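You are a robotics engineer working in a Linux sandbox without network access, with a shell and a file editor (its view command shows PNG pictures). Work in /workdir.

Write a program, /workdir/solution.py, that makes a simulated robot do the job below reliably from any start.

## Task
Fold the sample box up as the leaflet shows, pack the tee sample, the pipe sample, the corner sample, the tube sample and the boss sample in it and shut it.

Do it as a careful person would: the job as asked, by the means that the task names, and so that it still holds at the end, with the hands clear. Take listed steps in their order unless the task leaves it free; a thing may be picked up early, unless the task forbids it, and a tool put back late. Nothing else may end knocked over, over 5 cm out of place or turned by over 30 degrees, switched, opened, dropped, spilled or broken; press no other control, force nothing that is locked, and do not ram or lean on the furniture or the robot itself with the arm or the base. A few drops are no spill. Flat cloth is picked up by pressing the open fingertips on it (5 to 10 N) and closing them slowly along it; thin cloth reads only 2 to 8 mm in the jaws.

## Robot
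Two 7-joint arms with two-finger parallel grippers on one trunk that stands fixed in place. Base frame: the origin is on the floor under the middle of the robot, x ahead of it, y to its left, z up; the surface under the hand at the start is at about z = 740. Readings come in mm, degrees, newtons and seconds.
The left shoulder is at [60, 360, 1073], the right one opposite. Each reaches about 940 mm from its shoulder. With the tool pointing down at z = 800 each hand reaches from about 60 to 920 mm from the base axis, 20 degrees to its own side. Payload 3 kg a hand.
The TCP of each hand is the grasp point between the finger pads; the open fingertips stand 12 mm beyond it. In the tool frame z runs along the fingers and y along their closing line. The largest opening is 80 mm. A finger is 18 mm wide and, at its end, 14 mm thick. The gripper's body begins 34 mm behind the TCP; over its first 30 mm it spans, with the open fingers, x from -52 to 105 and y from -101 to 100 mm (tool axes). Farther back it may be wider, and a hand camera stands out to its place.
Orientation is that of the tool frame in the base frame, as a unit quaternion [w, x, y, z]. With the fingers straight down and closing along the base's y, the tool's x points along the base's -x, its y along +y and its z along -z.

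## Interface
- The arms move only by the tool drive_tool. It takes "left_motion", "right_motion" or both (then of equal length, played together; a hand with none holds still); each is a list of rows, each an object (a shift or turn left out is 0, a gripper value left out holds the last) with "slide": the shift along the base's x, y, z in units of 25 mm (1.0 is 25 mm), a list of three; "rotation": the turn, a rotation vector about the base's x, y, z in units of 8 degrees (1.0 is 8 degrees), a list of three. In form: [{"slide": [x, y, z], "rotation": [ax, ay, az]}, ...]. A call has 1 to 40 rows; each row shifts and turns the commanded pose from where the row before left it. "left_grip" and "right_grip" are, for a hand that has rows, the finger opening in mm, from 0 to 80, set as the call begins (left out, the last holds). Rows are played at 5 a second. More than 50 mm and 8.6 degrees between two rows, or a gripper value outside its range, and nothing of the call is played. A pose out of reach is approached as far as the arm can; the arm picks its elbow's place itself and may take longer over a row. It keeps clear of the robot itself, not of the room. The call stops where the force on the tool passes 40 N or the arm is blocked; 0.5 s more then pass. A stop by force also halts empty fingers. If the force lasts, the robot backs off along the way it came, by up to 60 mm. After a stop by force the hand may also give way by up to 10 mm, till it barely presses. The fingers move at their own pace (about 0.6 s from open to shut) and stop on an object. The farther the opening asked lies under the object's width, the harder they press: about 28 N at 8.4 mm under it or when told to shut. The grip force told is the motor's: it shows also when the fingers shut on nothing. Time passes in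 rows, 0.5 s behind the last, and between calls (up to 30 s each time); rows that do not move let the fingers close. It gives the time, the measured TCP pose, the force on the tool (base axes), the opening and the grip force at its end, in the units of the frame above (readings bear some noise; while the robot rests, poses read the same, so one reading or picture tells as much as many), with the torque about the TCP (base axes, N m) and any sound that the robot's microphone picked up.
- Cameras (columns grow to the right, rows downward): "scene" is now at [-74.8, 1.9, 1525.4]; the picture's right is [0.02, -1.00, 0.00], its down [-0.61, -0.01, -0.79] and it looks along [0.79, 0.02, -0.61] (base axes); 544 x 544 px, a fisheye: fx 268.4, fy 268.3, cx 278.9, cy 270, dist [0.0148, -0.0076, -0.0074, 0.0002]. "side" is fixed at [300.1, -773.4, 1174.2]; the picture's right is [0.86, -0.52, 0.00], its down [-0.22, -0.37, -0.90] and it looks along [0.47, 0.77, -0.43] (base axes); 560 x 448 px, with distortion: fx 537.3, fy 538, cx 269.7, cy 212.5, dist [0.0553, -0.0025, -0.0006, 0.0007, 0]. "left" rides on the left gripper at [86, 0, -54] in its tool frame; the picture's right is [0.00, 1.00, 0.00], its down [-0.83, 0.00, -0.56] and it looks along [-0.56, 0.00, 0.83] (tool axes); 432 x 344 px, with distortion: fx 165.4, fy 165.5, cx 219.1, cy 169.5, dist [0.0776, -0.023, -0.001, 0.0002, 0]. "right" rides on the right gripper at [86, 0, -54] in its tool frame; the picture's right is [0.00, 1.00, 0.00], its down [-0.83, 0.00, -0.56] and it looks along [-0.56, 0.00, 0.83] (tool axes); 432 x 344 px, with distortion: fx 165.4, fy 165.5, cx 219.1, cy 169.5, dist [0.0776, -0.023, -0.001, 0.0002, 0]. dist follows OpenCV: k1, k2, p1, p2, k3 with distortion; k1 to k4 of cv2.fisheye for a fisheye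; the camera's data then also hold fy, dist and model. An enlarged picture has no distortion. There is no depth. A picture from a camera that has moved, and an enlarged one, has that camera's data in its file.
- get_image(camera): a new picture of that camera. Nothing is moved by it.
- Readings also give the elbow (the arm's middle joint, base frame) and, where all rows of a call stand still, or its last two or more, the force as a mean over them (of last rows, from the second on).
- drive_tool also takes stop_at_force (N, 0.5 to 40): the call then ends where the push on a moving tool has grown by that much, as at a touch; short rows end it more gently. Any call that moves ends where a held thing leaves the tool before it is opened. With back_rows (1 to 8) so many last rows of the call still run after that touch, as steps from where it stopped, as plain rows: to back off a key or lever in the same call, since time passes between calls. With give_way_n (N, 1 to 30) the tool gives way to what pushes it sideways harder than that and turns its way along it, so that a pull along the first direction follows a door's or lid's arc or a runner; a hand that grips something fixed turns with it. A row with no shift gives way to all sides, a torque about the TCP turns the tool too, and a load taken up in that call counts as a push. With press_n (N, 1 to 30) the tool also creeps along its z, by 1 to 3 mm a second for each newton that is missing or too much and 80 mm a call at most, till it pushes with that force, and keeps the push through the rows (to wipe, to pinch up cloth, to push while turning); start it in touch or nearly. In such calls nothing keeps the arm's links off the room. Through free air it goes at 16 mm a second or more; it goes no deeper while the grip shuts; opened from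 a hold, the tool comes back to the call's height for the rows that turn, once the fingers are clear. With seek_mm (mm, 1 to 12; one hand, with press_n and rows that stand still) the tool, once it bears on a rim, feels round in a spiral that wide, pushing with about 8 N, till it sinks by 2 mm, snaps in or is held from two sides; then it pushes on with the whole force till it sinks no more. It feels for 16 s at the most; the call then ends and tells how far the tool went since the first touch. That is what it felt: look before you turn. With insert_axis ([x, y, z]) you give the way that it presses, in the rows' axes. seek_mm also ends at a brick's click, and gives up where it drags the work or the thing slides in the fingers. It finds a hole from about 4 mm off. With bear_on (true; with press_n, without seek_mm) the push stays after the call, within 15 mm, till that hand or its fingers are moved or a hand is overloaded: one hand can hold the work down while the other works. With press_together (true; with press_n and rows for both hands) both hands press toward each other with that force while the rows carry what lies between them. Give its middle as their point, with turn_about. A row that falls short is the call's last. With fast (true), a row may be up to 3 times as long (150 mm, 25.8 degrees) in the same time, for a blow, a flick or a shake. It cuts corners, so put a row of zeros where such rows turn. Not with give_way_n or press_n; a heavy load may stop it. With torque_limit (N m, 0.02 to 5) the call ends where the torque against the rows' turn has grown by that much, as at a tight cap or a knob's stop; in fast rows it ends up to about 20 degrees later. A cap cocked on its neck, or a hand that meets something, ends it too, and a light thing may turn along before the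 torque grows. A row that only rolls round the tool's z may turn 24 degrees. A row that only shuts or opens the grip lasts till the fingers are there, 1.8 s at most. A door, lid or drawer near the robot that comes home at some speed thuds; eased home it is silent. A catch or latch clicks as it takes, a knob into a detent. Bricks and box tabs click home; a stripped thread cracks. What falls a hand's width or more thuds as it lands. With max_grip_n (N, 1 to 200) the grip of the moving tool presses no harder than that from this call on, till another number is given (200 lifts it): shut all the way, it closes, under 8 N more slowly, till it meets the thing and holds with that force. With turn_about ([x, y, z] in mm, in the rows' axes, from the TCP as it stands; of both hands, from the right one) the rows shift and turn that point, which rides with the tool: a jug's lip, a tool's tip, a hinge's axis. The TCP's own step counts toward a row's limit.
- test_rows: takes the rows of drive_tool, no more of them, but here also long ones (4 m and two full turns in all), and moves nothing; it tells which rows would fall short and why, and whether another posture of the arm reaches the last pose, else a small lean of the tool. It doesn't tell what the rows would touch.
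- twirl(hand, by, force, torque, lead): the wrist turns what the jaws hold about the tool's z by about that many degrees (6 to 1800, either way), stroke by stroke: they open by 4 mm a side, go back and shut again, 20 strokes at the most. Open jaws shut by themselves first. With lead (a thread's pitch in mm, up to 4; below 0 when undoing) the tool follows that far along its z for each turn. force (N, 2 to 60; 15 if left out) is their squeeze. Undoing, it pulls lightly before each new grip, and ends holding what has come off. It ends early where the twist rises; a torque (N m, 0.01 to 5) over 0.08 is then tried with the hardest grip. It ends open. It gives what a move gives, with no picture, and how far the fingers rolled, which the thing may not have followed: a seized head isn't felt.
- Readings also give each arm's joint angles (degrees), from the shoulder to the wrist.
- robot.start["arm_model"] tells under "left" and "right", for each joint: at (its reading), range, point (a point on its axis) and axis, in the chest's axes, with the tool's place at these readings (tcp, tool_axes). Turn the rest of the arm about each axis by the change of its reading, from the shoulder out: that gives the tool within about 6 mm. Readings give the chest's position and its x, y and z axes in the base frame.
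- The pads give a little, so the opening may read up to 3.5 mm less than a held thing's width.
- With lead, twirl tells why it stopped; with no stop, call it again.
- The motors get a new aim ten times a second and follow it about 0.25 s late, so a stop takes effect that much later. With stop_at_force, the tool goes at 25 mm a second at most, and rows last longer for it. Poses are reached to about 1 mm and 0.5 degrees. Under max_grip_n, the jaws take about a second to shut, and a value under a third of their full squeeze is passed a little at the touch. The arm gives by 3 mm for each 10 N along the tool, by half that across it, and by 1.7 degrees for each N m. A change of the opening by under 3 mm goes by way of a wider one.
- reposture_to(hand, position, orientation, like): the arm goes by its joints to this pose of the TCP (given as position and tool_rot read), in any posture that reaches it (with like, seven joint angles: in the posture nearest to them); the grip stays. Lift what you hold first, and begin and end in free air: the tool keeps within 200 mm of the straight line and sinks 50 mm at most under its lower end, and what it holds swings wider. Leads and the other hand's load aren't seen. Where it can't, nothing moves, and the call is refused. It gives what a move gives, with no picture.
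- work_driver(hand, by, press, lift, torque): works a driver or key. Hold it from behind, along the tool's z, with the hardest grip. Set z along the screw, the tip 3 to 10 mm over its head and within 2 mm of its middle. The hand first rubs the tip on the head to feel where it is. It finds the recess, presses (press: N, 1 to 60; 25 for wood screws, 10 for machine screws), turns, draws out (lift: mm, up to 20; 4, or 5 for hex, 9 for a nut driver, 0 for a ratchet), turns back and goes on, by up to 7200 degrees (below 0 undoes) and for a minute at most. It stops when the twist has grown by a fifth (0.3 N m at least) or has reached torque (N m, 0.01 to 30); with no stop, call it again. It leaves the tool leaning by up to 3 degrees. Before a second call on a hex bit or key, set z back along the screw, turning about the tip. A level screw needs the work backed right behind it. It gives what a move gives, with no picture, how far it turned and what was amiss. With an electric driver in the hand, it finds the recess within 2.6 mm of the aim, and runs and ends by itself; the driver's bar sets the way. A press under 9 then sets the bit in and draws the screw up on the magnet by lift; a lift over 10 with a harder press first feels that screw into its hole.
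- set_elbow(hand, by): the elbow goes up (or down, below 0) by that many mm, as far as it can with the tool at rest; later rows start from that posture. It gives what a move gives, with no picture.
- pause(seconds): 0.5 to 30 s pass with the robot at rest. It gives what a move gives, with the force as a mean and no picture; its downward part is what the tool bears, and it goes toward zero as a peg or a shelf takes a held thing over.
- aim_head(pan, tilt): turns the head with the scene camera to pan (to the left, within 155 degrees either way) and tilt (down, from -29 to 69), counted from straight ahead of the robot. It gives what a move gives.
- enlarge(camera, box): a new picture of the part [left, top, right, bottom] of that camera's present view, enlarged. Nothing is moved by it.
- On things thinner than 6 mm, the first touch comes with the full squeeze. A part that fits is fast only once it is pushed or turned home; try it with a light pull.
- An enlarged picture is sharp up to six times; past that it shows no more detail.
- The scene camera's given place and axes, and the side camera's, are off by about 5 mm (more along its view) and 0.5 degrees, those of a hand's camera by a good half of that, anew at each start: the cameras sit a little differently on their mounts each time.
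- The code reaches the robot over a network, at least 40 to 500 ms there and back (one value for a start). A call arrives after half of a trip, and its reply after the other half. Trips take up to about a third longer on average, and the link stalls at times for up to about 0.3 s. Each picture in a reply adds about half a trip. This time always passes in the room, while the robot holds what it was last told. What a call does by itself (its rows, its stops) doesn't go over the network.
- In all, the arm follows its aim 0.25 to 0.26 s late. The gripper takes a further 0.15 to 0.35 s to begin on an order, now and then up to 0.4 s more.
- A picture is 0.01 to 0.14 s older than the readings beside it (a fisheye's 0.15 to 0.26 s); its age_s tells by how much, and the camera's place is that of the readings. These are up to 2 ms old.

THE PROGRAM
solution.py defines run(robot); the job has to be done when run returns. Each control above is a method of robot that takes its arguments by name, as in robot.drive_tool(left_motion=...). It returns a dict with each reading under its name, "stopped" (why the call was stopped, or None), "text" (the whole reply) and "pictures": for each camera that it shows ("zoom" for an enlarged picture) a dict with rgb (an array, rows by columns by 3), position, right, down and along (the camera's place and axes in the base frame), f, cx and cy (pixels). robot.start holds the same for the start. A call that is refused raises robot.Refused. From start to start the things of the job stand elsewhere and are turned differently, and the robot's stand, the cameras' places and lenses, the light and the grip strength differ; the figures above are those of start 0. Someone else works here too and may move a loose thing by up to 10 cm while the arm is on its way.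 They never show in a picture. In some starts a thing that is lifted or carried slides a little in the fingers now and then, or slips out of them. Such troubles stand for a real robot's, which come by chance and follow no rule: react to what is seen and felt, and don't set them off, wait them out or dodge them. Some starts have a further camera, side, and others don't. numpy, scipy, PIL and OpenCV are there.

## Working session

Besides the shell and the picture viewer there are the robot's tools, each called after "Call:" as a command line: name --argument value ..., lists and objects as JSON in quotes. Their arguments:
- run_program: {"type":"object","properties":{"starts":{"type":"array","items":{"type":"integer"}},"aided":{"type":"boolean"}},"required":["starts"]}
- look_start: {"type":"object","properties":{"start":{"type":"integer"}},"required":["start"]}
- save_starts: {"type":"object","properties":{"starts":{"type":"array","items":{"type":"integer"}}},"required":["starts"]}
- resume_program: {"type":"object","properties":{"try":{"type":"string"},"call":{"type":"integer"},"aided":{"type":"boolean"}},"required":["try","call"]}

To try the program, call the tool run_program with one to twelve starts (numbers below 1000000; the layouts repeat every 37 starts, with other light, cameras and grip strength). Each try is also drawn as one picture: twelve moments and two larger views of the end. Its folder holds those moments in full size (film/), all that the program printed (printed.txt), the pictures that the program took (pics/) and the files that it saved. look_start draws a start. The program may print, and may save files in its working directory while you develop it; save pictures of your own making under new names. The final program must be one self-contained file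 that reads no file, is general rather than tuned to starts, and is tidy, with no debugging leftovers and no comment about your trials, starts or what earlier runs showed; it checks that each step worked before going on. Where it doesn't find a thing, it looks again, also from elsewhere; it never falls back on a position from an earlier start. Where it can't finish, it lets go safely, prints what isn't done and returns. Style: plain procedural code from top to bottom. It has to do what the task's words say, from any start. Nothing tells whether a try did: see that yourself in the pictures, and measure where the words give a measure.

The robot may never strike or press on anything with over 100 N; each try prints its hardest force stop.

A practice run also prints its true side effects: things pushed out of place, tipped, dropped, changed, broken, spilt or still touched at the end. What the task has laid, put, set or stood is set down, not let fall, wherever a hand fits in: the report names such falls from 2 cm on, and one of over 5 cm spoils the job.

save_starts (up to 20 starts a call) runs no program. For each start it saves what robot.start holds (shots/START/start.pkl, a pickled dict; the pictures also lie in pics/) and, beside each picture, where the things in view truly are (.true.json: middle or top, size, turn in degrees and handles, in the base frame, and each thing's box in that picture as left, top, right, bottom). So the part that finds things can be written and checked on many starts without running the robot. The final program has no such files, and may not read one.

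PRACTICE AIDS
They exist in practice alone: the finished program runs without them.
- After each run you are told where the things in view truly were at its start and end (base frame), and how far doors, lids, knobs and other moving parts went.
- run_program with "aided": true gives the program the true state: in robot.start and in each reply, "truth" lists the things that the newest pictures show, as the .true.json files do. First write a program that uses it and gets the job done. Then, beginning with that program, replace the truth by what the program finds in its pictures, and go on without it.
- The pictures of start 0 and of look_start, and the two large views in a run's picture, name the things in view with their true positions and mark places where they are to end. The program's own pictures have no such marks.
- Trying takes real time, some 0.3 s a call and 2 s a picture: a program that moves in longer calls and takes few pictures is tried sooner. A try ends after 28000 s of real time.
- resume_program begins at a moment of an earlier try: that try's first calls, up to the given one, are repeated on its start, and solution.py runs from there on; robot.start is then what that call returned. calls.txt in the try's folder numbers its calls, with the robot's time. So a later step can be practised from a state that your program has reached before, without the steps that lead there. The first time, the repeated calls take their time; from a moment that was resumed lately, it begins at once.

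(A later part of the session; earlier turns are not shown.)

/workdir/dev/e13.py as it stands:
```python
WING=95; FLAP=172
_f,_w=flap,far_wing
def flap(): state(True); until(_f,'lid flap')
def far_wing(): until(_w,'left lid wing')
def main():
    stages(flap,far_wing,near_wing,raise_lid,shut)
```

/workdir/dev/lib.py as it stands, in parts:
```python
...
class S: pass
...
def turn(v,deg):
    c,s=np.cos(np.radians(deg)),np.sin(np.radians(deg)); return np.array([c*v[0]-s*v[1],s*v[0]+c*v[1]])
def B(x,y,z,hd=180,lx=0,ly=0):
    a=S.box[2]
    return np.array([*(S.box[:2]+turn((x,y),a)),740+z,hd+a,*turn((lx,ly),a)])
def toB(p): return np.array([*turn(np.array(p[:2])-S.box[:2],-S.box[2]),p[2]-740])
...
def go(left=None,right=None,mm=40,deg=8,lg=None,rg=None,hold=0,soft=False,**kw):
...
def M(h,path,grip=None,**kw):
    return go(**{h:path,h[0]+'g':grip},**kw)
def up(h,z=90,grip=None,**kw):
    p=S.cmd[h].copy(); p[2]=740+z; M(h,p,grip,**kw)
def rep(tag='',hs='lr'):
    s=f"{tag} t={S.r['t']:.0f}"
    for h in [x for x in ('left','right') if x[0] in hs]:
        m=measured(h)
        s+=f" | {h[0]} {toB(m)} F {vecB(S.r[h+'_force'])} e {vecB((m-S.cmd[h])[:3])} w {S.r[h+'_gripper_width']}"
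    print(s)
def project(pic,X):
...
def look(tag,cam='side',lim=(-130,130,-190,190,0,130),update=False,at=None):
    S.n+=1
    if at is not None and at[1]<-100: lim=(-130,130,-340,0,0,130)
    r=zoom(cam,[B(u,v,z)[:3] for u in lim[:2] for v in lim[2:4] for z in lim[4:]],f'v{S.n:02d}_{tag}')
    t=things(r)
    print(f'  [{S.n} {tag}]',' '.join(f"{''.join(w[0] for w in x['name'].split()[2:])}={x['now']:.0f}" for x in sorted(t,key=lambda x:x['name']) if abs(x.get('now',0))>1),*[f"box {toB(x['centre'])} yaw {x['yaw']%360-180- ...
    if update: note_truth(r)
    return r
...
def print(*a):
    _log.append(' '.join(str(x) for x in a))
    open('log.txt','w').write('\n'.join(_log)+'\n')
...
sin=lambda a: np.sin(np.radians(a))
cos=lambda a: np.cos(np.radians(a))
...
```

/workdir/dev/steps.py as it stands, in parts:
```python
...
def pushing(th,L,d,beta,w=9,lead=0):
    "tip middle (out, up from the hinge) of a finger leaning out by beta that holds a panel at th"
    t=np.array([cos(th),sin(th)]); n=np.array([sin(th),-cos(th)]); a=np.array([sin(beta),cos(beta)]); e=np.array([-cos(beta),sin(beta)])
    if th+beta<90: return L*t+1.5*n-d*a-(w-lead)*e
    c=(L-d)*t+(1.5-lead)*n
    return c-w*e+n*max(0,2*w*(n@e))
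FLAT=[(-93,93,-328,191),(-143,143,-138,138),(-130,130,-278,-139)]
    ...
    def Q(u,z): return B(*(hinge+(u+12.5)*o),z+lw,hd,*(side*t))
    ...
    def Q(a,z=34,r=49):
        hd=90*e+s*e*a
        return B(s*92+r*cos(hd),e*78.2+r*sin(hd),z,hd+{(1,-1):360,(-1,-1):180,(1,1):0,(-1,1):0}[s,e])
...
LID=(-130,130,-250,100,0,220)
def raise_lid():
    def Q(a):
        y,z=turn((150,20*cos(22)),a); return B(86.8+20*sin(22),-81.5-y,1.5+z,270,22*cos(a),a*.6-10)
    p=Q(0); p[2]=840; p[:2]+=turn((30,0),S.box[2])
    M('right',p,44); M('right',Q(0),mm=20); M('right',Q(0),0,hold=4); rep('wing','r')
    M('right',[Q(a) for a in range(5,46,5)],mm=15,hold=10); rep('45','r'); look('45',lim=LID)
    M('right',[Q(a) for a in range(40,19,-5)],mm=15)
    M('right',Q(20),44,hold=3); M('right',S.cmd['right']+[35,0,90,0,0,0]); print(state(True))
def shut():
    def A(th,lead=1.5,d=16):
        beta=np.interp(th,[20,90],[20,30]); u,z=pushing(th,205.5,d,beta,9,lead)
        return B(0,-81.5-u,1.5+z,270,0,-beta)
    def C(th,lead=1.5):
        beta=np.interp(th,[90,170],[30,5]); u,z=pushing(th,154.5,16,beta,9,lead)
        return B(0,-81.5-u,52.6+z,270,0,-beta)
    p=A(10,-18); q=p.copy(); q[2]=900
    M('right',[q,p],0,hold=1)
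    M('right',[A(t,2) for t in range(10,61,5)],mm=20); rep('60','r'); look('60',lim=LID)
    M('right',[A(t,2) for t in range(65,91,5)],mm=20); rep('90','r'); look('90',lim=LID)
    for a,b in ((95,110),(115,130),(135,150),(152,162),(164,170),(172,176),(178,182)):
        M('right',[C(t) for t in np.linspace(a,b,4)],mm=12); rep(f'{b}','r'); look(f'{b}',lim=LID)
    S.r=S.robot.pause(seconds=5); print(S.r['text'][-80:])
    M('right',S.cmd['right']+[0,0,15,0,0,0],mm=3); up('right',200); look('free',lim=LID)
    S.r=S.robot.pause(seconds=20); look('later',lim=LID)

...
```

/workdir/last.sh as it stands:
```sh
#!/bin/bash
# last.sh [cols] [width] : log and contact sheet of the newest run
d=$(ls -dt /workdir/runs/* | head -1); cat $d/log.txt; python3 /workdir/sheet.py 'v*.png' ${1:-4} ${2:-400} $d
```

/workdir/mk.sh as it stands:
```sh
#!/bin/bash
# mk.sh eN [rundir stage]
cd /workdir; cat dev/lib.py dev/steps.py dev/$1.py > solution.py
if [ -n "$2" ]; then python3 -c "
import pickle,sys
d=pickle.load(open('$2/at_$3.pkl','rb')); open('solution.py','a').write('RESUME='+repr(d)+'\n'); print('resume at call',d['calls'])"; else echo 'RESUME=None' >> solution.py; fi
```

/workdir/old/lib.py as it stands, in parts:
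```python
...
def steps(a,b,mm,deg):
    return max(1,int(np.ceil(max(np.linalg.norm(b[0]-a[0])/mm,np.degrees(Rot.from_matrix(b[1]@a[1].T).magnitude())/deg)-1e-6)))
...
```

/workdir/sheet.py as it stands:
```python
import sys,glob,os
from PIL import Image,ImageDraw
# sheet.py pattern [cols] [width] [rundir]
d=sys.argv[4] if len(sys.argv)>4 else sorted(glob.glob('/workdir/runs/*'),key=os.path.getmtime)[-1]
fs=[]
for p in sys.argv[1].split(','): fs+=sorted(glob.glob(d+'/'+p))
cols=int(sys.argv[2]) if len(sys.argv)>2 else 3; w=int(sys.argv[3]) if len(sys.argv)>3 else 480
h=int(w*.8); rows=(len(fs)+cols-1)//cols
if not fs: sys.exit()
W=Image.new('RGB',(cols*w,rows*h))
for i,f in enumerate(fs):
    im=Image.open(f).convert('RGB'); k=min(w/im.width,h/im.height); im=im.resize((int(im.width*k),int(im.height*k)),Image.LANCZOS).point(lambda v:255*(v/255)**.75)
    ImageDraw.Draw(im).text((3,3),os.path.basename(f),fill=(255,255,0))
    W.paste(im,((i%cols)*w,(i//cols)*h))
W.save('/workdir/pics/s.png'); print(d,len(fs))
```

```bash
cd /workdir && python3 - <<'E'
s=open('dev/steps.py').read()
s=s.replace("""    p=Q(0); p[2]=840; p[:2]+=turn((30,0),S.box[2])
""","""    p=Q(0); p[2]=840; p[:2]+=turn((30,0),S.box[2])
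    M('left',B(0,78.5,100,180),24); M('left',B(0,78.5,22,180)); M('left',B(0,78.5,22,180),0,hold=4); rep('front','l')
""")
s=s.replace("""    for a,b in ((95,110)""","""    M('left',S.cmd['left'],24,hold=3); M('left',[B(0,78.5,80,180),B(0,300,150,180)])
    for a,b in ((95,110)""")
s=s.replace("""M('right',S.cmd['right']+[0,0,15,0,0,0],mm=3); up('right',200); look('free',lim=LID)
    S.r=S.robot.pause(seconds=20); look('later',lim=LID)""","""M('right',S.cmd['right']+[0,0,15,0,0,0],mm=3); look('15',lim=LID); up('right',200); look('free',lim=LID)
    S.r=S.robot.pause(seconds=20); look('later',lim=LID)""")
open('dev/steps.py','w').write(s)
s=open('dev/lib.py').read()
s=s.replace("""*[f"box {toB(x['centre'])}""","""*[f"lid {toB(x['centre'])}" for x in t if x['name']=='sample box lid'],*[f"box {toB(x['centre'])}""")
open('dev/lib.py','w').write(s)
E
./mk.sh e13 runs/036_start10 flap
```

```text
resume at call 182
```

Call:
resume_program --try "runs/036_start10" --call 182 --aided true

```text
start 10: the program ran to its end; ended at 697 s after 95 calls; force stops 0; side effects: none; picture: runs/041_start10/film.png
truly, at the start (base frame, mm): sample box middle [580.0, -180.0, 741.0], turned -178.0 degrees; tee sample middle [473.0, 99.0, 755.0], turned 21.0 degrees; sample box inside top [580.0, -182.0, 743.0], turned -178.0 degrees; pipe sample middle [426.0, 270.0, 755.0], turned 73.0 degrees; corner sample middle [703.0, 52.0, 755.0], turned 73.0 degrees; tube sample middle [616.0, 116.0, 755.0], turned -82.0 degrees; boss sample middle [539.0, 154.0, 754.0], turned 12.0 degrees; sample box right side middle [463.0, -185.0, 741.0], turned to 0.0 degrees (shut 90.0, open 0.0); sample box right back ear middle [468.0, -292.0, 741.0], turned to 0.0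 degrees (shut 90.0, open 0.0); sample box right front ear middle [458.0, -78.0, 741.0], turned to -0.0 degrees (shut 90.0, open 0.0); sample box back wall middle [584.0, -288.0, 741.0], turned to -0.0 degrees (shut 90.0, open 0.0); sample box front wall middle [575.0, -73.0, 741.0], turned to -0.0 degrees (shut 90.0, open 0.0); sample box wall top middle [574.0, -44.0, 741.0], turned to -0.0 degrees (shut 90.0, open 0.0); sample box inner wall middle [573.0, -16.0, 741.0], turned to -0.0 degrees (shut 90.0, open 0.0); sample box left side middle [697.0, -175.0, 741.0], turned to 0.0 degrees (shut 90.0, open 0.0); sample box right lid wing middle [482.0, -397.0, 741.0], turned to 0.0 degrees (shut 90.0, open 0.0)
truly, at the end (base frame, mm): sample box middle [453.0, 67.0, 741.0], turned -179.0 degrees; tee sample middle [405.0, 95.0, 758.0], turned 91.0 degrees; sample box inside top [453.0, 65.0, 743.0], turned -179.0 degrees; pipe sample middle [485.0, 36.0, 758.0], turned 74.0 degrees; corner sample middle [500.0, 96.0, 758.0], turned 92.0 degrees; tube sample middle [424.0, 34.0, 758.0], turned -89.0 degrees; boss sample middle [454.0, 93.0, 757.0], turned -89.0 degrees; sample box lid flap middle [454.0, 1.0, 922.0], turned to 101.1 degrees (shut 90.0, open 0.0); sample box wall top middle [451.0, 146.0, 793.0], turned to 75.6 degrees (shut 90.0, open 0.0); sample box lid middle [455.0, -33.0, 855.0], turned to 52.1 degrees (shut 90.0, open 0.0); sample box inner wall middle [451.0, 142.0, 769.0], turned to 103.3 degrees (shut 90.0, open 0.0); sample box front wall middle [451.0, 149.0, 767.0], turned to 89.6 degrees (shut 90.0, open 0.0); sample box right front ear middle [388.0, 144.0, 767.0], turned to 89.6 degrees (shut 90.0, open 0.0); sample box right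 lid wing middle [348.0, -36.0, 859.0], turned to -2.9 degrees (shut 90.0, open 0.0); sample box left lid wing middle [562.0, -31.0, 859.0], turned to -3.2 degrees (shut 90.0, open 0.0); sample box right side middle [361.0, 65.0, 767.0], turned to 89.1 degrees (shut 90.0, open 0.0)
truly, parts that move: sample box right side turns from 90 (shut) to 0 (open) degrees: 0 at the start, 0 to 89.2 on the way, 89.1 at the end; sample box right back ear turns from 90 (shut) to 0 (open) degrees: 0 at the start, 0 to 90.1 on the way, 90.1 at the end; sample box right front ear turns from 90 (shut) to 0 (open) degrees: -0 at the start, -0 to 90.1 on the way, 89.6 at the end; sample box back wall turns from 90 (shut) to 0 (open) degrees: -0 at the start, -0.1 to 90.5 on the way, 90.5 at the end; sample box front wall turns from 90 (shut) to 0 (open) degrees: -0 at the start, -0 to 90.5 on the way, 89.6 at the end; sample box wall top turns from 90 (shut) to 0 (open) degrees: -0 at the start, -0 to 79.3 on the way, 75.6 at the end; sample box inner wall turns from 90 (shut) to 0 (open) degrees: -0 at the start, -0 to 103.3 on the way, 103.3 at the end; sample box left side turns from 90 (shut) to 0 (open) degrees: 0 at the start, 0 to 90.5 on the way, 89.1 at the end
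```

```bash
cd /workdir && ./last.sh | sed -n '/raise_lid/,$p'
```

```text
## raise_lid 237
front t=611 | l [ 0.9 79.  19.9] F [0.4 0.7 0.2] e [ 0.9  0.5 -2.1] w 9.4
wing t=619 | r [  95.8 -229.4   21.3] F [-0.3  0.6  3.9] e [1.5 2.1 1.3] w 2.6
45 t=624 | r [  96.5 -176.1  120.1] F [ 2.1 -3.3 -4.4] e [ 2.2 -1.6 -0.6] w 3.9
  [6 45] fw=90 iw=101 llw=76 ls=90 l=-7 lf=101 rfe=90 rs=89 wt=79 lid [   3.9 -176.1   91. ] box [1. 1. 4.] yaw 1 tilt 2
fw=90 iw=102 lbe=90 lfe=90 llw=54 ls=90 rfe=90 rs=89 wt=78 box [0. 0.] 0
## shut 249
60 t=639 | r [   0.6 -184.2  160.1] F [ 0.2 -0.6  0.6] e [ 0.6  0.7 -1.2] w 0.0
  [7 60] fw=90 iw=102 llw=54 ls=90 l=10 lf=102 rfe=90 rs=89 wt=78 lid [  -0.6 -147.   110. ] box [0. 1. 1.] yaw 0 tilt 0
90 t=642 | r [  1.  -89.  185.4] F [-0.2 -1.  -0.2] e [ 1.  -0.2 -1.1] w 0.0
  [8 90] fw=90 iw=102 llw=54 ls=90 l=10 lf=102 rfe=90 rs=89 wt=78 lid [ -0.4 -83.  129. ] box [0. 1. 1.] yaw 0 tilt 0
110 t=650 | r [ -0.  -40.6 178.6] F [ 0.2 -1.5  0.7] e [-0.   1.8 -0.5] w 0.0
  [9 110] bw=90 lbe=90 llw=54 ls=90 l=20 lf=102 rbe=90 rlw=55 wt=78 lid [  0.1 -53.  124. ] box [0. 1. 1.] yaw 0 tilt 0
130 t=653 | r [  0.   -1.1 154.1] F [-0.2 -0.3  1. ] e [ 0.  -0.  -1.9] w 0.0
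  [10 130] bw=90 fw=90 iw=101 llw=54 ls=90 l=40 lf=102 rlw=55 wt=78 lid [ -0.5 -30.  110. ] box [0. 1. 1.] yaw 0 tilt 0
150 t=656 | r [  1.2  30.7 121.9] F [ 1.2 -0.5  4.6] e [1.2 1.  1.8] w 0.0
  [11 150] fw=90 iw=103 llw=30 ls=89 l=57 lf=102 rfe=90 rlw=30 wt=76 lid [ 0.9 -7.  93. ] box [1.1 8.  1. ] yaw 0 tilt 0
162 t=658 | r [ 1.2 43.1 94.9] F [ 0.8 -0.1  2.2] e [1.2 1.8 0.7] w 0.0
  [12 162] fw=90 iw=103 llw=13 ls=89 l=70 lf=101 rfe=90 rlw=12 wt=76 lid [ 1. -0. 77.] box [1.1 8.  1. ] yaw 0 tilt 0
170 t=660 | r [ 0.1 47.5 76.4] F [ 1.4 -0.2  3.1] e [0.1 1.6 0.6] w 0.0
  [13 170] fw=90 iw=103 llw=2 l=79 lf=101 rfe=90 rlw=2 rs=88 wt=76 lid [ 1.1  3.  66. ] box [1.1 8.  1. ] yaw 0 tilt 0
176 t=662 | r [ 0.4 49.3 62.2] F [-0.1  0.2  3.6] e [0.4 1.6 0.5] w 0.0
  [14 176] fw=90 iw=103 ls=88 l=86 lf=101 rfe=90 rlw=-10 rs=88 wt=76 lid [ 1.1  4.  57. ] box [1.1 8.  1. ] yaw 0 tilt 0
182 t=664 | r [ 0.4 50.  54.7] F [-0.6 -1.1  7.7] e [0.4 1.9 5.6] w 0.0
  [15 182] fw=90 iw=103 ls=89 l=89 lf=101 rfe=90 rlw=-18 rs=89 wt=76 lid [ 1.1  4.  52. ] box [1.1 8.  1. ] yaw 0 tilt 0
0002], [0.0, 1.0, 0.0001], [-0.0002, -0.0001, 1.0]]
head pan, tilt: [28.4, 57.4]
  [16 15] fw=90 iw=103 ls=89 l=85 lf=101 rfe=90 rlw=-11 rs=89 wt=76 lid [ 1.1  3.  58. ] box [1.1 8.  1. ] yaw 0 tilt 0
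  [17 free] fw=90 iw=103 llw=-3 l=52 lf=101 rfe=90 rlw=-3 rs=89 wt=76 lid [  1.4 -92.  115. ] box [1.1 8.  1. ] yaw 0 tilt 0
  [18 later] fw=90 iw=103 llw=-3 l=52 lf=101 rfe=90 rlw=-3 rs=89 wt=76 lid [  1.4 -92.  115. ] box [1.1 8.  1. ] yaw 0 tilt 0
/workdir/runs/041_start10 18
```

```bash
cd /workdir
python3 - <<'E'
s=open('dev/steps.py').read()
s=s.replace("    return c-w*e+n*max(0,2*w*(n@e))","    return c-w*e+n*max(0,2*w*(n@e))+t*np.interp(th+beta,[165,195],[0,14])")
s=s.replace("""y,z=turn((150,20*cos(22)),a); return B(86.8+20*sin(22),-81.5-y,1.5+z,270,22*cos(a),a*.6-10)
    p=Q(0); p[2]=840; p[:2]+=turn((30,0),S.box[2])""","""y,z=turn((150,22),a); return B(86.8,-81.5-y,1.5+z,270,0,a-10)
    p=Q(0); p[2]=840""")
s=s.replace("M('right',S.cmd['right']+[35,0,90,0,0,0])","up('right',170)")
s+='''
def corner(y,z,beta,grip,front):
    "hand (closing along y, leaning back by beta) with one tip corner of the front finger at y, z"
    e=np.array([cos(beta),sin(beta)]); c=np.array([y,z])-e*(grip/2+front)
    return B(0,c[0],c[1],180,0,-beta)
def shut2():
    def A(th,lead=2,d=16):
        beta=np.interp(th,[20,90],[25,30]); u,z=pushing(th,205.5,d,beta,12.5,lead)
        return B(0,-81.5-u,1.5+z,180,0,-beta)
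    def C(l,r,grip=80):
        y,z=turn((r,1.5),90-l); return corner(y-81.5,z+52.6,30,grip,12.5*(l<60))
    def F(l,f,r,back=0):
        y,z=turn((153,0),90-l)+turn((r,1.5+back),90-l-f); e=np.array([cos(30),-sin(30)])*9
        return B(0,y-81.5+e[0],z+52.6+e[1],90,0,30)
    p=A(10,-22); q=p.copy(); q[2]=900
    M('right',[q,p],0,hold=1)
    M('right',[A(t) for t in range(10,61,5)],mm=20); rep('60','r'); look('60',lim=LID)
    M('right',[A(t) for t in range(65,91,5)],mm=20); rep('90','r'); look('90',lim=LID)
    M('left',S.cmd['left'],24,hold=3); M('left',[B(0,78.5,80,180),B(0,260,130,90,0,30)])
    M('right',[C(l,138,0) for l in range(5,41,5)],mm=20); rep('l40','r'); look('l40',lim=LID)
    M('right',C(40,138),80,mm=20); rep('open','r')
    M('right',[C(l,r) for l,r in ((45,120),(50,100),(55,85),(59,80),(62,68),(68,68))],mm=10,hold=1); rep('l68','r'); look('l68',lim=LID)
    M('left',[F(68,50,30,25)],0); M('left',[F(68,f,30) for f in (50,60,70,80,90,100,108)],mm=4,hold=1); rep('flap'); look('flap',lim=LID)
    go(left=[F(70,105,30),F(72,103,28),F(74,101,26),F(77,98,22)],right=[C(l,68) for l in (70,72,74,77)],mm=3,hold=1); rep('in'); look('in',lim=LID)
    M('left',[F(77,98,22,20),B(0,260,130,90,0,30)],mm=20); look('left off',lim=LID)
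    M('right',[C(l,68) for l in (80,85,90,93)],mm=2,hold=15); rep('home','r'); look('home',lim=LID)
    M('right',S.cmd['right']+[0,0,10,0,0,0],mm=2); look('10',lim=LID); up('right',200); look('free',lim=LID)
    S.r=S.robot.pause(seconds=30); look('later',lim=LID)
'''
open('dev/steps.py','w').write(s)
E
sed -i 's/WING=95; FLAP=172/WING=162; FLAP=100/; s/raise_lid,shut)/raise_lid,shut2)/' dev/e13.py
./mk.sh e13 runs/036_start10 flap
```

```text
resume at call 182
```

Call:
resume_program --try "runs/036_start10" --call 182 --aided true

```text
start 10: the program ran to its end; ended at 719 s after 94 calls; force stops 0; side effects: none; picture: runs/042_start10/film.png
truly, at the start (base frame, mm): sample box middle [580.0, -180.0, 741.0], turned -178.0 degrees; tee sample middle [473.0, 99.0, 755.0], turned 21.0 degrees; sample box inside top [580.0, -182.0, 743.0], turned -178.0 degrees; pipe sample middle [426.0, 270.0, 755.0], turned 73.0 degrees; corner sample middle [703.0, 52.0, 755.0], turned 73.0 degrees; tube sample middle [616.0, 116.0, 755.0], turned -82.0 degrees; boss sample middle [539.0, 154.0, 754.0], turned 12.0 degrees; sample box right side middle [463.0, -185.0, 741.0], turned to 0.0 degrees (shut 90.0, open 0.0); sample box right back ear middle [468.0, -292.0, 741.0], turned to 0.0 degrees (shut 90.0, open 0.0); sample box right front ear middle [458.0, -78.0, 741.0], turned to -0.0 degrees (shut 90.0, open 0.0); sample box back wall middle [584.0, -288.0, 741.0], turned to -0.0 degrees (shut 90.0, open 0.0); sample box front wall middle [575.0, -73.0, 741.0], turned to -0.0 degrees (shut 90.0, open 0.0); sample box wall top middle [574.0, -44.0, 741.0], turned to -0.0 degrees (shut 90.0, open 0.0); sample box inner wall middle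 [573.0, -16.0, 741.0], turned to -0.0 degrees (shut 90.0, open 0.0); sample box left side middle [697.0, -175.0, 741.0], turned to 0.0 degrees (shut 90.0, open 0.0); sample box right lid wing middle [482.0, -397.0, 741.0], turned to 0.0 degrees (shut 90.0, open 0.0)
truly, at the end (base frame, mm): sample box middle [452.0, 61.0, 741.0], turned -179.0 degrees; tee sample middle [405.0, 90.0, 758.0], turned 91.0 degrees; sample box inside top [452.0, 59.0, 743.0], turned -179.0 degrees; pipe sample middle [484.0, 32.0, 758.0], turned 73.0 degrees; corner sample middle [499.0, 91.0, 758.0], turned 92.0 degrees; tube sample middle [422.0, 29.0, 758.0], turned -89.0 degrees; boss sample middle [452.0, 88.0, 757.0], turned -89.0 degrees; sample box lid middle [452.0, 54.0, 789.0], turned to 93.9 degrees (shut 90.0, open 0.0); sample box back wall middle [453.0, -22.0, 767.0], turned to 88.4 degrees (shut 90.0, open 0.0); sample box right back ear middle [390.0, -19.0, 767.0], turned to 89.5 degrees (shut 90.0, open 0.0); sample box left back ear middle [516.0, -17.0, 767.0], turned to 89.5 degrees (shut 90.0, open 0.0); sample box wall top middle [450.0, 139.0, 793.0], turned to 77.1 degrees (shut 90.0, open 0.0); sample box right lid wing middle [367.0, 55.0, 770.0], turned to 95.6 degrees (shut 90.0, open 0.0); sample box left lid wing middle [539.0, 58.0, 770.0], turned to 89.6 degrees (shut 90.0, open 0.0); sample box right side middle [360.0, 59.0, 767.0], turned to 89.6 degrees (shut 90.0, open 0.0); sample box left side middle [543.0, 62.0, 767.0], turned to 90.2 degrees (shut 90.0, open 0.0)
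truly, parts that move: sample box right side turns from 90 (shut) to 0 (open) degrees: 0 at the start, 0 to 89.6 on the way, 89.6 at the end; sample box right back ear turns from 90 (shut) to 0 (open) degrees: 0 at the start, 0 to 90.1 on the way, 89.5 at the end; sample box right front ear turns from 90 (shut) to 0 (open) degrees: -0 at the start, -0 to 89.8 on the way, 89.6 at the end; sample box back wall turns from 90 (shut) to 0 (open) degrees: -0 at the start, -0.1 to 90.5 on the way, 88.4 at the end; sample box front wall turns from 90 (shut) to 0 (open) degrees: -0 at the start, -0 to 90.3 on the way, 89.6 at the end; sample box wall top turns from 90 (shut) to 0 (open) degrees: -0 at the start, -0 to 79 on the way, 77.1 at the end; sample box inner wall turns from 90 (shut) to 0 (open) degrees: -0 at the start, -0 to 102.8 on the way, 101.9 at the end; sample box left side turns from 90 (shut) to 0 (open) degrees: 0 at the start, 0 to 90.5 on the way, 90.2 at the end
```

```bash
cd /workdir && ./last.sh
```

```text
## flap 183
table t=475 | r [   0.3 -343.7    0.5] F [-0.8  0.1  3.5] e [0. 0. 0.] w 0.2
hold t=481 | l [  -1.  -187.4    3.5] F [-8.8  8.3 29.3] e [-1.  -2.4 15.1] w 0.1
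push t=484 | l [  -1.  -187.4    3.4] F [-8.8  9.  28.2] e [-1.  -2.4 15. ] w 0.1 | r [  -0.3 -341.6    0.3] F [ -0.3 -16.2   4.5] e [0. 0. 0.] w 0.2
lift t=486 | l [  -0.4 -186.7    4.1] F [-12.2  16.8  30.3] e [-0.4 -1.7 15.7] w 0.1 | r [  -0.6 -329.    32.1] F [  2.  -21.5  -6.2] e [-0.6 -8.1 -2. ] w 0.2
  [1 stage1] lbe=90 ls=90 lf=18 rbe=90 rs=89 lid [   3. -209.    1.] box [1. 0. 1.] yaw 1 tilt 0
90 t=497 | l [   0.  -187.2    3.4] F [-6.7 11.  29.5] e [ 0.  -2.2 15. ] w 0.1 | r [   0.3 -294.4   29. ] F [-1.2 -2.8  0.5] e [ 0.3  0.1 -1. ] w 0.2
over t=503 | l [   0.  -187.3    3.4] F [-7.  10.3 29.4] e [ 0.  -2.3 15. ] w 0.1 | r [   0.7 -288.3   28.6] F [-0.1 -2.1  0.2] e [ 0.7  0.  -0.6] w 0.2
  [2 over] lbe=90 ls=90 lf=104 rbe=90 rs=89 lid [   3. -210.    1.] box [1. 0. 1.] yaw 1 tilt 0
lbe=90 ls=90 lf=59 rbe=90 rs=89 box [1. 0.] 1
## far_wing 203
table t=522 | r [ 147.7 -209.9    2.4] F [ 0.6 -1.3  2.6] e [0. 0. 0.] w 0.2
hold t=528 | l [ -38.5 -206.4    4.6] F [-4.5 11.6 30. ] e [-0.5 -1.4 14.3] w 0.1
push t=531 | l [ -38.5 -206.5    4.6] F [-4.  11.6 29.4] e [-0.5 -1.5 14.3] w 0.1 | r [ 142.  -208.9    2.6] F [6.7 1.5 1.6] e [0. 0. 0.] w 0.2
lift t=534 | l [ -38.8 -206.9    4.6] F [-4.2 10.4 28.7] e [-0.8 -1.9 14.3] w 0.1 | r [ 124.4 -209.6   36.9] F [ 5.3 -1.2 -0.4] e [2.1 0.4 0.8] w 0.2
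  [3 stage1] lbe=90 llw=23 ls=90 lf=59 rbe=90 rs=89 lid [  -1.7 -210.     1. ] box [-0. -1.  1.] yaw 0 tilt 0
90 t=544 | l [ -38.9 -207.2    4.7] F [-4.   9.9 29.3] e [-0.9 -2.2 14.4] w 0.1 | r [  99.4 -215.1   30.7] F [ 5.  -0.2  0.6] e [ 3.6 -0.1  0.4] w 0.2
over t=553 | l [ -38.9 -207.3    4.7] F [-4.8  9.5 28.2] e [-0.9 -2.3 14.4] w 0.1 | r [  54.2 -214.7   17.4] F [ 3.7 -0.5  3.5] e [1.9 0.3 2.4] w 0.2
  [4 over] lbe=90 llw=158 ls=90 lf=59 rbe=90 rs=89 lid [  -1.7 -211.     1. ] box [-0. -2.  1.] yaw 0 tilt 0
lbe=90 llw=93 ls=90 lf=59 rbe=90 wt=79 box [-0. -1.] 0
## near_wing 223
hold t=583 | r [  31.9 -205.1    4.6] F [-4.  -5.3 25.7] e [ 1.9 -0.1  8.6] w 0.2
90 t=588 | l [ -98.5 -205.3   29. ] F [-3.2 -0.2 -1.4] e [-2.8 -0.3 -1.3] w 0.1 | r [  32.1 -205.     4.6] F [-2.5 -5.2 24.8] e [2.1 0.  8.6] w 0.2
over t=596 | l [ -54.7 -206.    15.1] F [-2.7 -1.3  2.8] e [-2.4 -1.   0.1] w 0.1 | r [  32.2 -204.6    4.4] F [-1.8 -4.1 24.6] e [2.2 0.4 8.4] w 0.2
  [5 over] lbe=90 llw=93 ls=90 lf=59 rbe=90 rlw=164 rs=89 lid [  -0.7 -210.     1. ] box [0. 0. 1.] yaw 0 tilt 0
lbe=90 llw=93 ls=90 lf=59 rbe=90 rlw=96 rs=89 box [0. 0.] 0
## raise_lid 237
front t=615 | l [-0.3 77.9 20.3] F [-1.6 -0.1  0.3] e [-0.3 -0.6 -1.7] w 9.0
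wing t=623 | r [  88.3 -229.3   24.4] F [-1.5  0.7  0.9] e [1.5 2.2 0.9] w 2.9
45 t=628 | r [  88.3 -171.6  122.2] F [ 0.6 -2.3 -1.6] e [ 1.5  0.4 -0.9] w 2.9
  [6 45] fw=90 iw=102 llw=90 ls=90 l=4 lf=59 rfe=90 rs=89 wt=78 lid [   1. -174.   92.] box [ 1. -0.  3.] yaw 0 tilt 1
fw=90 iw=102 lfe=90 llw=90 ls=90 lf=59 rfe=90 rs=89 wt=78 box [ 1. -0.] 0
## shut2 249
60 t=644 | r [   0.9 -187.1  159.2] F [ 1.3  0.1 -0.8] e [ 0.9  0.3 -0.4] w 0.2
  [7 60] fw=90 iw=103 llw=90 l=12 lf=51 rfe=90 rlw=96 rs=89 wt=78 lid [  -0.6 -147.   110. ] box [0. 0. 1.] yaw 0 tilt 0
90 t=647 | r [  1.2 -91.8 184.5] F [-0.2 -0.2  0. ] e [ 1.2 -0.  -0.2] w 0.2
  [8 90] fw=90 iw=103 llw=90 l=10 lf=51 rfe=90 rlw=96 rs=89 wt=78 lid [ -0.4 -83.  129. ] box [0. 0. 1.] yaw 0 tilt 0
l40 t=656 | r [  0.1  -2.6 152.1] F [-0.2 -0.4  1.6] e [ 0.1  2.2 -0.9] w 0.2
  [9 l40] bw=90 fw=90 iw=102 llw=90 ls=90 l=40 lf=51 rlw=96 wt=77 lid [ -0.5 -31.  110. ] box [0. 0. 1.] yaw 0 tilt 0
open t=659 | r [  0.7 -39.8 132.4] F [-0.3 -1.3  0.5] e [ 0.7 -0.4 -0.7] w 80.1
l68 t=662 | r [  1.  -53.2  60.4] F [-0.3 -1.4  1.5] e [1.  0.4 0.9] w 80.1
  [10 l68] bw=90 lbe=90 llw=90 ls=90 l=67 rbe=90 rlw=96 rs=89 wt=77 lid [ -0.2 -11.   82. ] box [0. 0. 1.] yaw 0 tilt 0
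flap t=669 | l [-0.5 71.8 75.1] F [-0.3  2.4  0.6] e [-0.5  0.1 -0.5] w 0.2 | r [  0.9 -53.2  59.9] F [-0.7 -1.3  1.4] e [0.9 0.4 0.4] w 80.1
  [11 flap] bw=85 fw=90 iw=102 lbe=90 l=74 lf=99 rbe=89 rfe=90 wt=77 lid [ -0.3 -15.   80. ] box [0. 0. 1.] yaw 0 tilt 0
in t=672 | l [-0.6 78.2 59.5] F [0.2 0.2 0.4] e [-0.6 -0.5 -1.2] w 0.2 | r [  1.3 -50.3  51.2] F [-0.2 -3.7  3.9] e [ 1.3 -0.1  1.9] w 80.2
  [12 in] bw=87 fw=90 iw=102 lbe=89 l=79 lf=93 rbe=89 rfe=90 wt=77 lid [ -0.2 -10.   71. ] box [0. 0. 1.] yaw 0 tilt 0
  [13 left off] bw=87 lbe=89 llw=90 ls=90 l=79 lf=93 rbe=89 rlw=96 rs=89 lid [ -0.2 -10.   71. ] box [0. 0. 1.] yaw 0 tilt 0
home t=683 | r [  0.  -47.5  30.8] F [ 0.7 -2.   4.5] e [0.  0.6 0.3] w 80.2
  [14 home] bw=89 lbe=90 llw=90 ls=90 l=94 lf=86 rbe=90 rlw=96 rs=90 lid [-0.1 -5.  49. ] box [0. 1. 1.] yaw 0 tilt 0
  [15 10] bw=89 lbe=90 llw=90 ls=90 l=94 lf=86 rbe=90 rlw=96 rs=90 lid [-0.1 -4.  49. ] box [0. 2. 1.] yaw 0 tilt 0
  [16 free] bw=88 lbe=90 llw=90 ls=90 l=94 rbe=90 rlw=96 rs=90 wt=77 lid [-0.1 -4.  49. ] box [0.1 3.  1. ] yaw 0 tilt 0
  [17 later] bw=88 lbe=90 llw=90 ls=90 l=94 rbe=90 rlw=96 rs=90 wt=77 lid [-0.1 -4.  49. ] box [0.1 3.  1. ] yaw 0 tilt 0
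/workdir/runs/042_start10 17
```

View /workdir/pics/s.png

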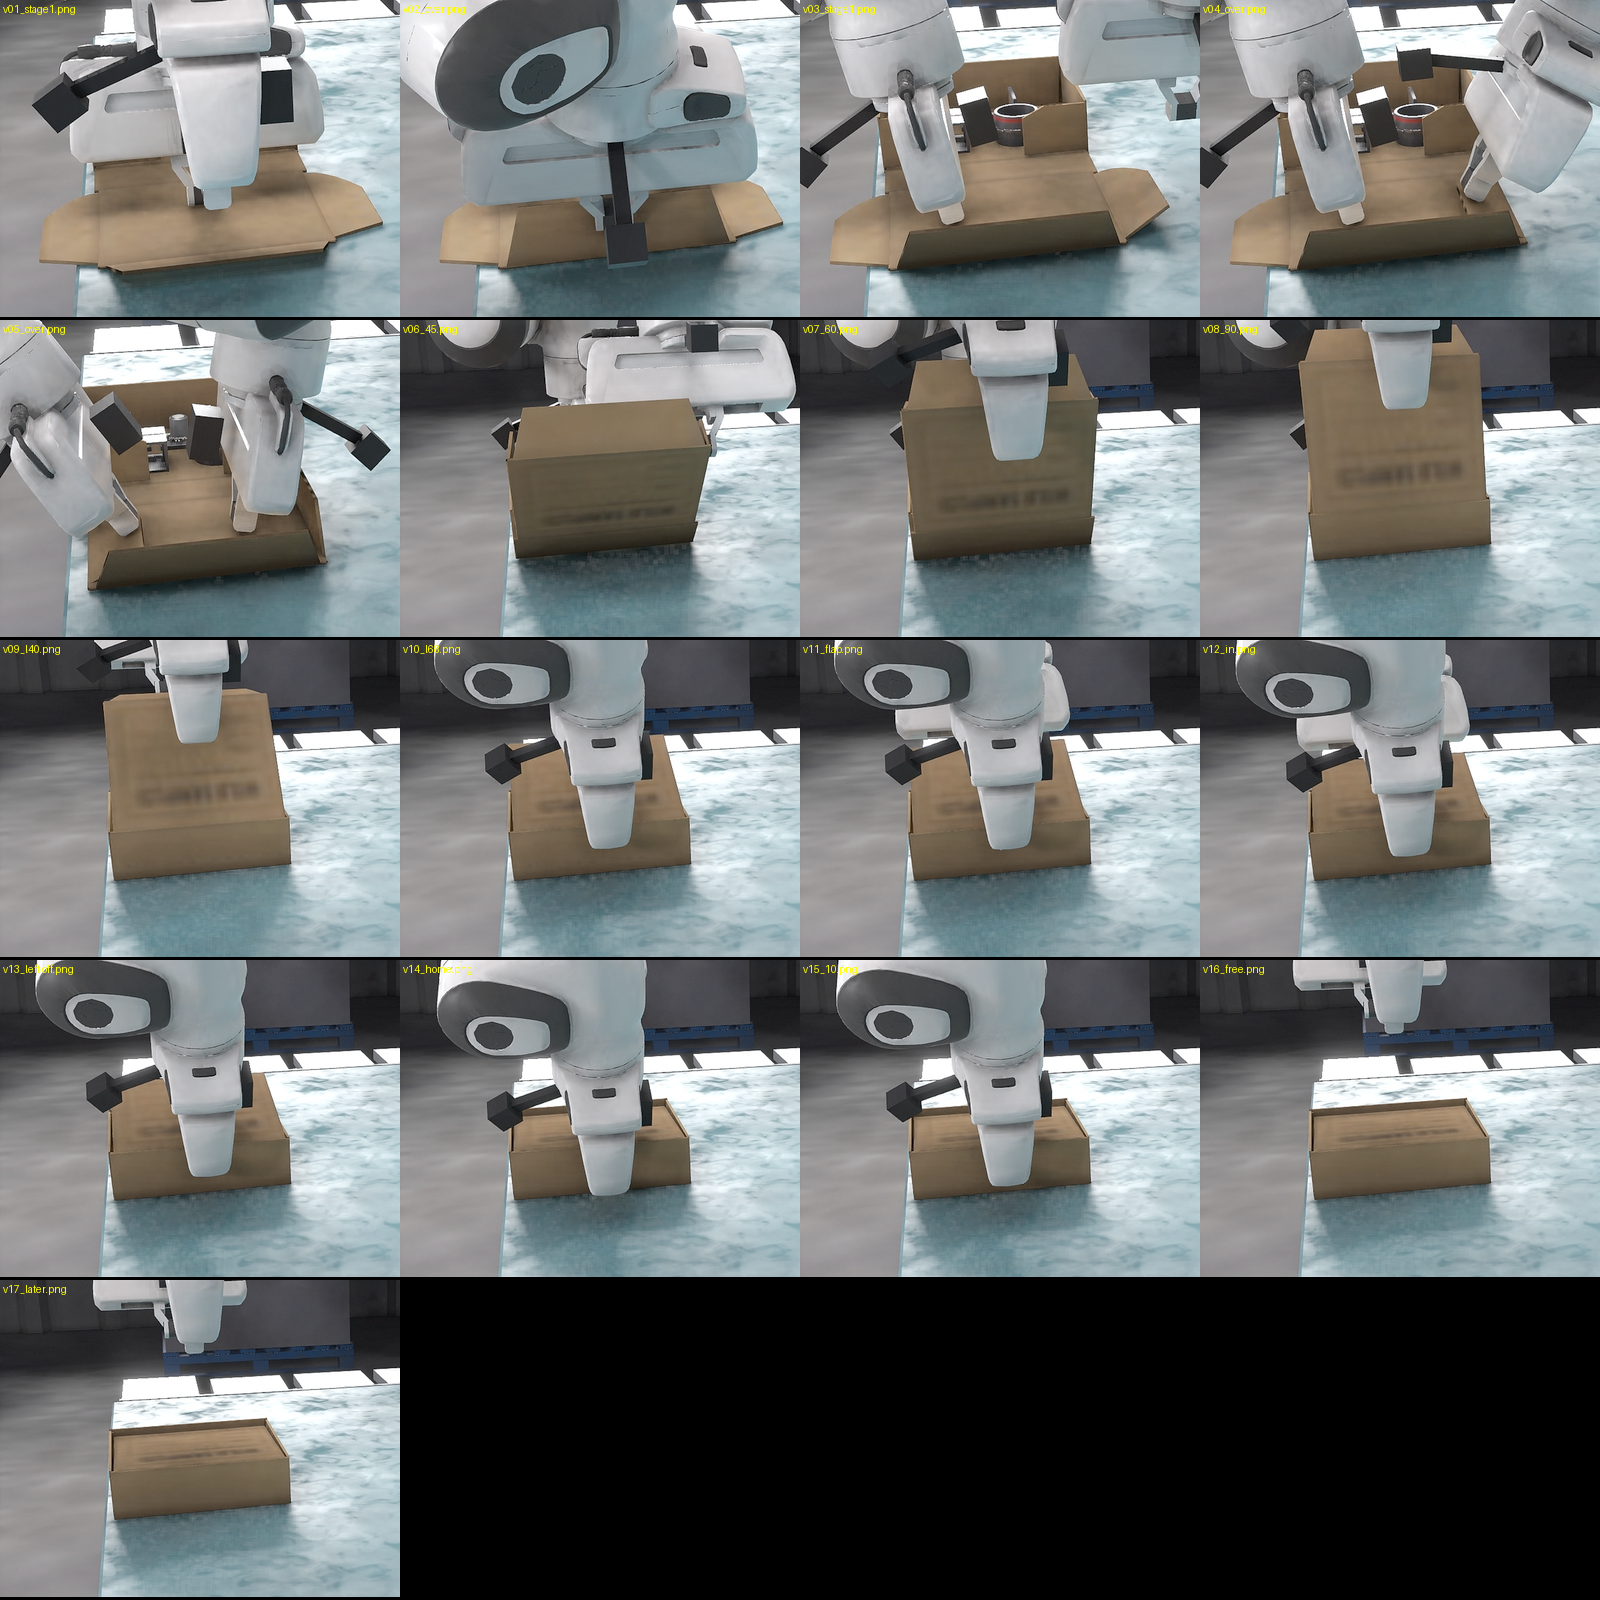

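```bash
cd /workdir
cp dev/steps.py dev/steps_042.py
```

```text
(no output)
```

```bash
cd /workdir && cat t4.py | head -60; python3 - <<'E'
from PIL import Image
ims=[Image.open(f'runs/032_start10/w{i}.png') for i in range(5)]
print([i.size for i in ims])
W=400
s=Image.new('RGB',(W*5,W))
for k,i in enumerate(ims): i=i.copy(); i.thumbnail((W,W)); s.paste(i,(k*W,0))
s.save('pics/s.png')
import pickle
d=pickle.load(open('shots/3/start.pkl','rb'))
print(d.keys()); print({k:{a:(b.shape if hasattr(b,'shape') and b.size>10 else b) for a,b in v.items()} for k,v in d['pictures'].items()})
print(d['arm_model']['left'])
b=pickle.load(open('runs/005_start12/blank.pkl','rb')); print(type(b),len(b))
E
cat runs/042_start10/pics/$(ls runs/042_start10/pics | grep zoom.json | head -1)
```

```text
import sys,json,glob; sys.path.insert(0,'dev')
import pickle,numpy as np,cv2
from lib import project
k=1/3.
xs=np.arange(250,1150,1/k); ys=np.arange(-750,550,1/k)
Y,X=np.meshgrid(ys,xs)
Pp=np.stack([X,Y,np.full_like(X,740)],-1).reshape(-1,3)
H=[(67,-192),(89,-189),(93,-139),(141,-139),(143,137),(130,263),(70,329)]
OUT=np.array(H+[(-a,b) for a,b in H[::-1]],np.float32)
L={}
for s in range(37):
    d=pickle.load(open(f'shots/{s}/start.pkl','rb')); p=d['pictures']['scene']
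    uv=project(p,Pp).reshape(X.shape+(2,)).astype(np.float32)
    im=cv2.remap(p['rgb'],uv[...,0],uv[...,1],cv2.INTER_LINEAR).astype(float)
    teal=((im[...,1]-im[...,0])/(im.sum(-1)+1)>.06)&((im[...,2]-im[...,1])/(im.sum(-1)+1)<.09)
    fr=teal[:,(ys>-500)&(ys<300)].mean(1); edge=xs[np.argmax(fr>.5)]
    T={}
    for f in sorted(glob.glob(f'shots/{s}/pics/*.true.json')):
        for t in json.load(open(f))['things']: T[t['name']]=t
    sm=np.array([T[n+' sample']['centre'][:2] for n in ('tee','pipe','corner','tube','boss')])
    L[s]=dict(edge=edge+15,samples=sm,box=T['sample box']['centre'][:2],yaw=T['sample box']['yaw'])
    o=f'{s:2d} edge {edge+15:.0f} maxS {np.hypot(*(sm-[60,360]).T).max():.0f} |'
    for yaw in (180,-165,-150,-135,0):
        if (yaw==0)!=(s in (6,27)): continue
        a=np.radians(yaw); R=np.array([[np.cos(a),-np.sin(a)],[np.sin(a),np.cos(a)]])
        x=edge+15+91.5*abs(np.cos(a))+81.5*abs(np.sin(a))+8-abs(np.sin(a))*30
        for y in np.arange(-450,100,5):
            q=(sm-[x,y])@R
            if min(-cv2.pointPolygonTest(OUT,(float(a),float(b)),True) for a,b in q)<65: break
        o+=f' ({x:.0f},{y:.0f}) {np.hypot(x-60,y-360):.0f} |'
    print(o)
pickle.dump(L,open('layouts.pkl','wb'))
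[(432, 343), (432, 343), (432, 343), (432, 343), (432, 343)]
dict_keys(['stopped', 'text', 't', 'left_position', 'left_tool_rot', 'left_force', 'left_wrist_torque', 'left_gripper_width', 'left_finger_force', 'left_joint angles', 'left_elbow', 'right_position', 'right_tool_rot', 'right_force', 'right_wrist_torque', 'right_gripper_width', 'right_finger_force', 'right_joint angles', 'right_elbow', 'chest position', 'chest axes', 'head pan, tilt', 'pictures', 'arm_model'])
{'scene': {'position': array([ -91.2,  -35.4, 1509.9]), 'right': array([-0.438, -0.899,  0.   ]), 'down': array([-0.6704,  0.3266, -0.6663]), 'along': array([ 0.5989, -0.2918, -0.7457]), 'f': 268.4, 'cx': 278.9, 'cy': 270.0, 'fy': 268.3, 'dist': array([ 0.0148, -0.0076, -0.0074,  0.0002]), 'model': 'fisheye', 'age_s': 0.216, 'rgb': (544, 544, 3)}, 'right': {'position': array([ 471.2, -260.4, 1042.4]), 'right': array([1.6e-03, 1.0e+00, 2.0e-04]), 'down': array([ 0.8265, -0.0014,  0.5629]), 'along': array([ 5.629e-01, -8.000e-04, -8.265e-01]), 'f': 165.4, 'cx': 219.1, 'cy': 169.5, 'fy': 165.5, 'dist': array([ 0.0776, -0.023 , -0.001 ,  0.0002,  0.    ]), 'model': 'radial', 'age_s': 0.045, 'rgb': (344, 432, 3)}, 'left': {'position': array([ 442.7,  113.5, 1041.8]), 'right': array([1.8e-03, 1.0e+00, 4.0e-04]), 'down': array([ 0.8265, -0.0018,  0.563 ]), 'along': array([ 5.630e-01, -7.000e-04, -8.265e-01]), 'f': 165.4, 'cx': 219.1, 'cy': 169.5, 'fy': 165.5, 'dist': array([ 0.0776, -0.023 , -0.001 ,  0.0002,  0.    ]), 'model': 'radial', 'age_s': 0.027, 'rgb': (344, 432, 3)}, 'side': {'position': array([  507.1, -1449.1,  1130. ]), 'right': array([ 0.9919, -0.1273,  0.    ]), 'down': array([-0.0301, -0.2343, -0.9717]), 'along': array([ 0.1237,  0.9638, -0.2363]), 'f': 619.4, 'cx': 269.7, 'cy': 212.5, 'fy': 620.2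, 'dist': array([ 0.0553, -0.0025, -0.0006,  0.0007,  0.    ]), 'model': 'radial', 'age_s': 0.079, 'rgb': (448, 560, 3)}}
{'at': [21.2, 2.96, 6.44, 128.13, -0.44, 48.92, 27.91], 'range': [[-164.0, 164.0], [-99.0, 99.0], [-164.0, 164.0], [6.0, 174.0], [-164.0, 164.0], [-33.0, 179.0], [-209.0, 119.0]], 'point': [[60.0, 360.0, 0.0], [60.0, 360.0, 0.0], [75.2, 354.1, 315.6], [148.2, 315.9, 311.3], [452.2, 155.5, 121.2], [452.2, 155.5, 121.2], [529.9, 114.3, 14.2]], 'axis': [[0.0, 0.0, -1.0], [0.3617, 0.9323, 0.0], [-0.0482, 0.0187, -0.9987], [0.4638, 0.8859, -0.0058], [-0.6661, 0.353, 0.6571], [0.4683, 0.8836, 0.0], [-0.0001, 0.0001, 1.0]], 'slides': [False, False, False, False, False, False, False], 'tcp': [530.0, 114.3, -85.8], 'tool_axes': [[-1.0, 0.0001, -0.0001], [0.0001, 1.0, -0.0001], [0.0001, -0.0001, -1.0]]}
<class 'dict'> 9
{"position": [406.7, -982.8, 1097.5], "right": [0.9702, -0.2422, 0.0], "down": [-0.0754, -0.3022, -0.9503], "along": [0.2301, 0.922, -0.3115], "f": 1646.9, "cx": 585.2, "cy": 176.2, "age_s": 0.081}
```

View /workdir/pics/s.png

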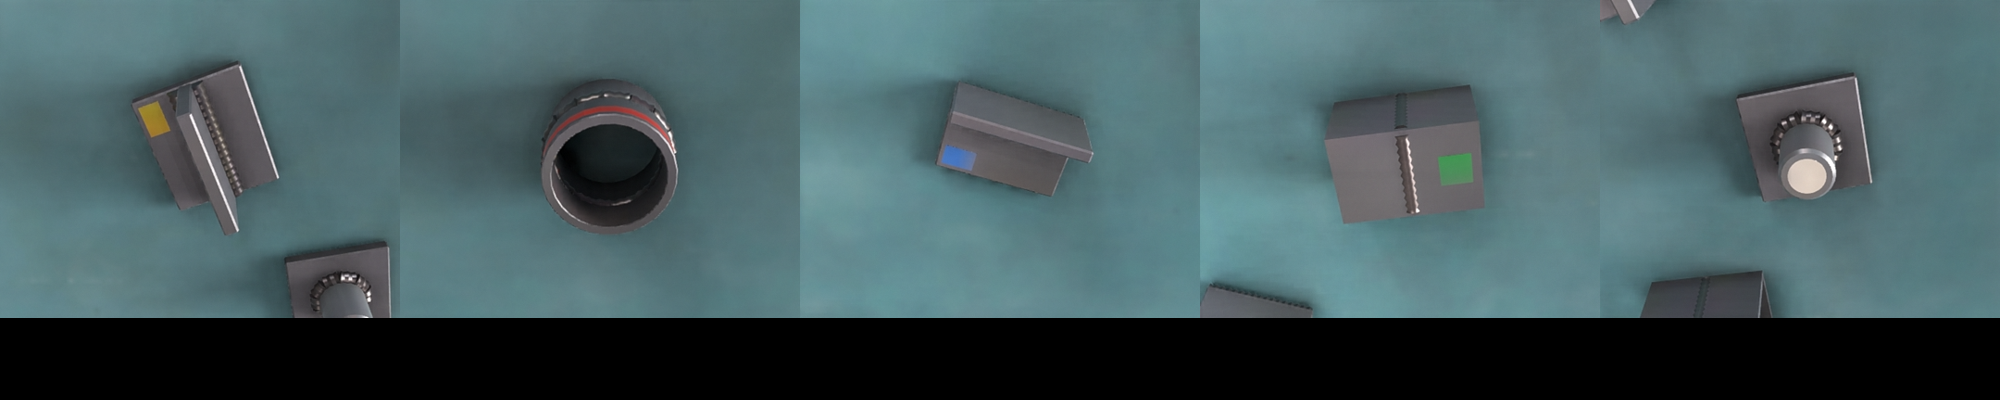

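```bash
cd /workdir && python3 - <<'E'
import sys; sys.path.insert(0,'dev')
import pickle,numpy as np,cv2
from lib import project
from PIL import Image
k=5.
xs=np.arange(1250,250,-k); ys=np.arange(650,-750,-k)
Y,X=np.meshgrid(ys,xs)
P=np.stack([X,Y,np.full_like(X,740)],-1).reshape(-1,3)
t=[]
for s in range(36):
    p=pickle.load(open(f'shots/{s}/start.pkl','rb'))['pictures']['scene']
    uv=project(p,P).reshape(X.shape+(2,)).astype(np.float32)
    im=cv2.remap(p['rgb'],uv[...,0],uv[...,1],cv2.INTER_LINEAR); cv2.putText(im,str(s),(3,195),0,.6,(255,255,0),2); t.append(im)
Image.fromarray(np.vstack([np.hstack(t[i:i+6]) for i in range(0,36,6)])).save('pics/s.png')
E
```

```text
(no output)
```

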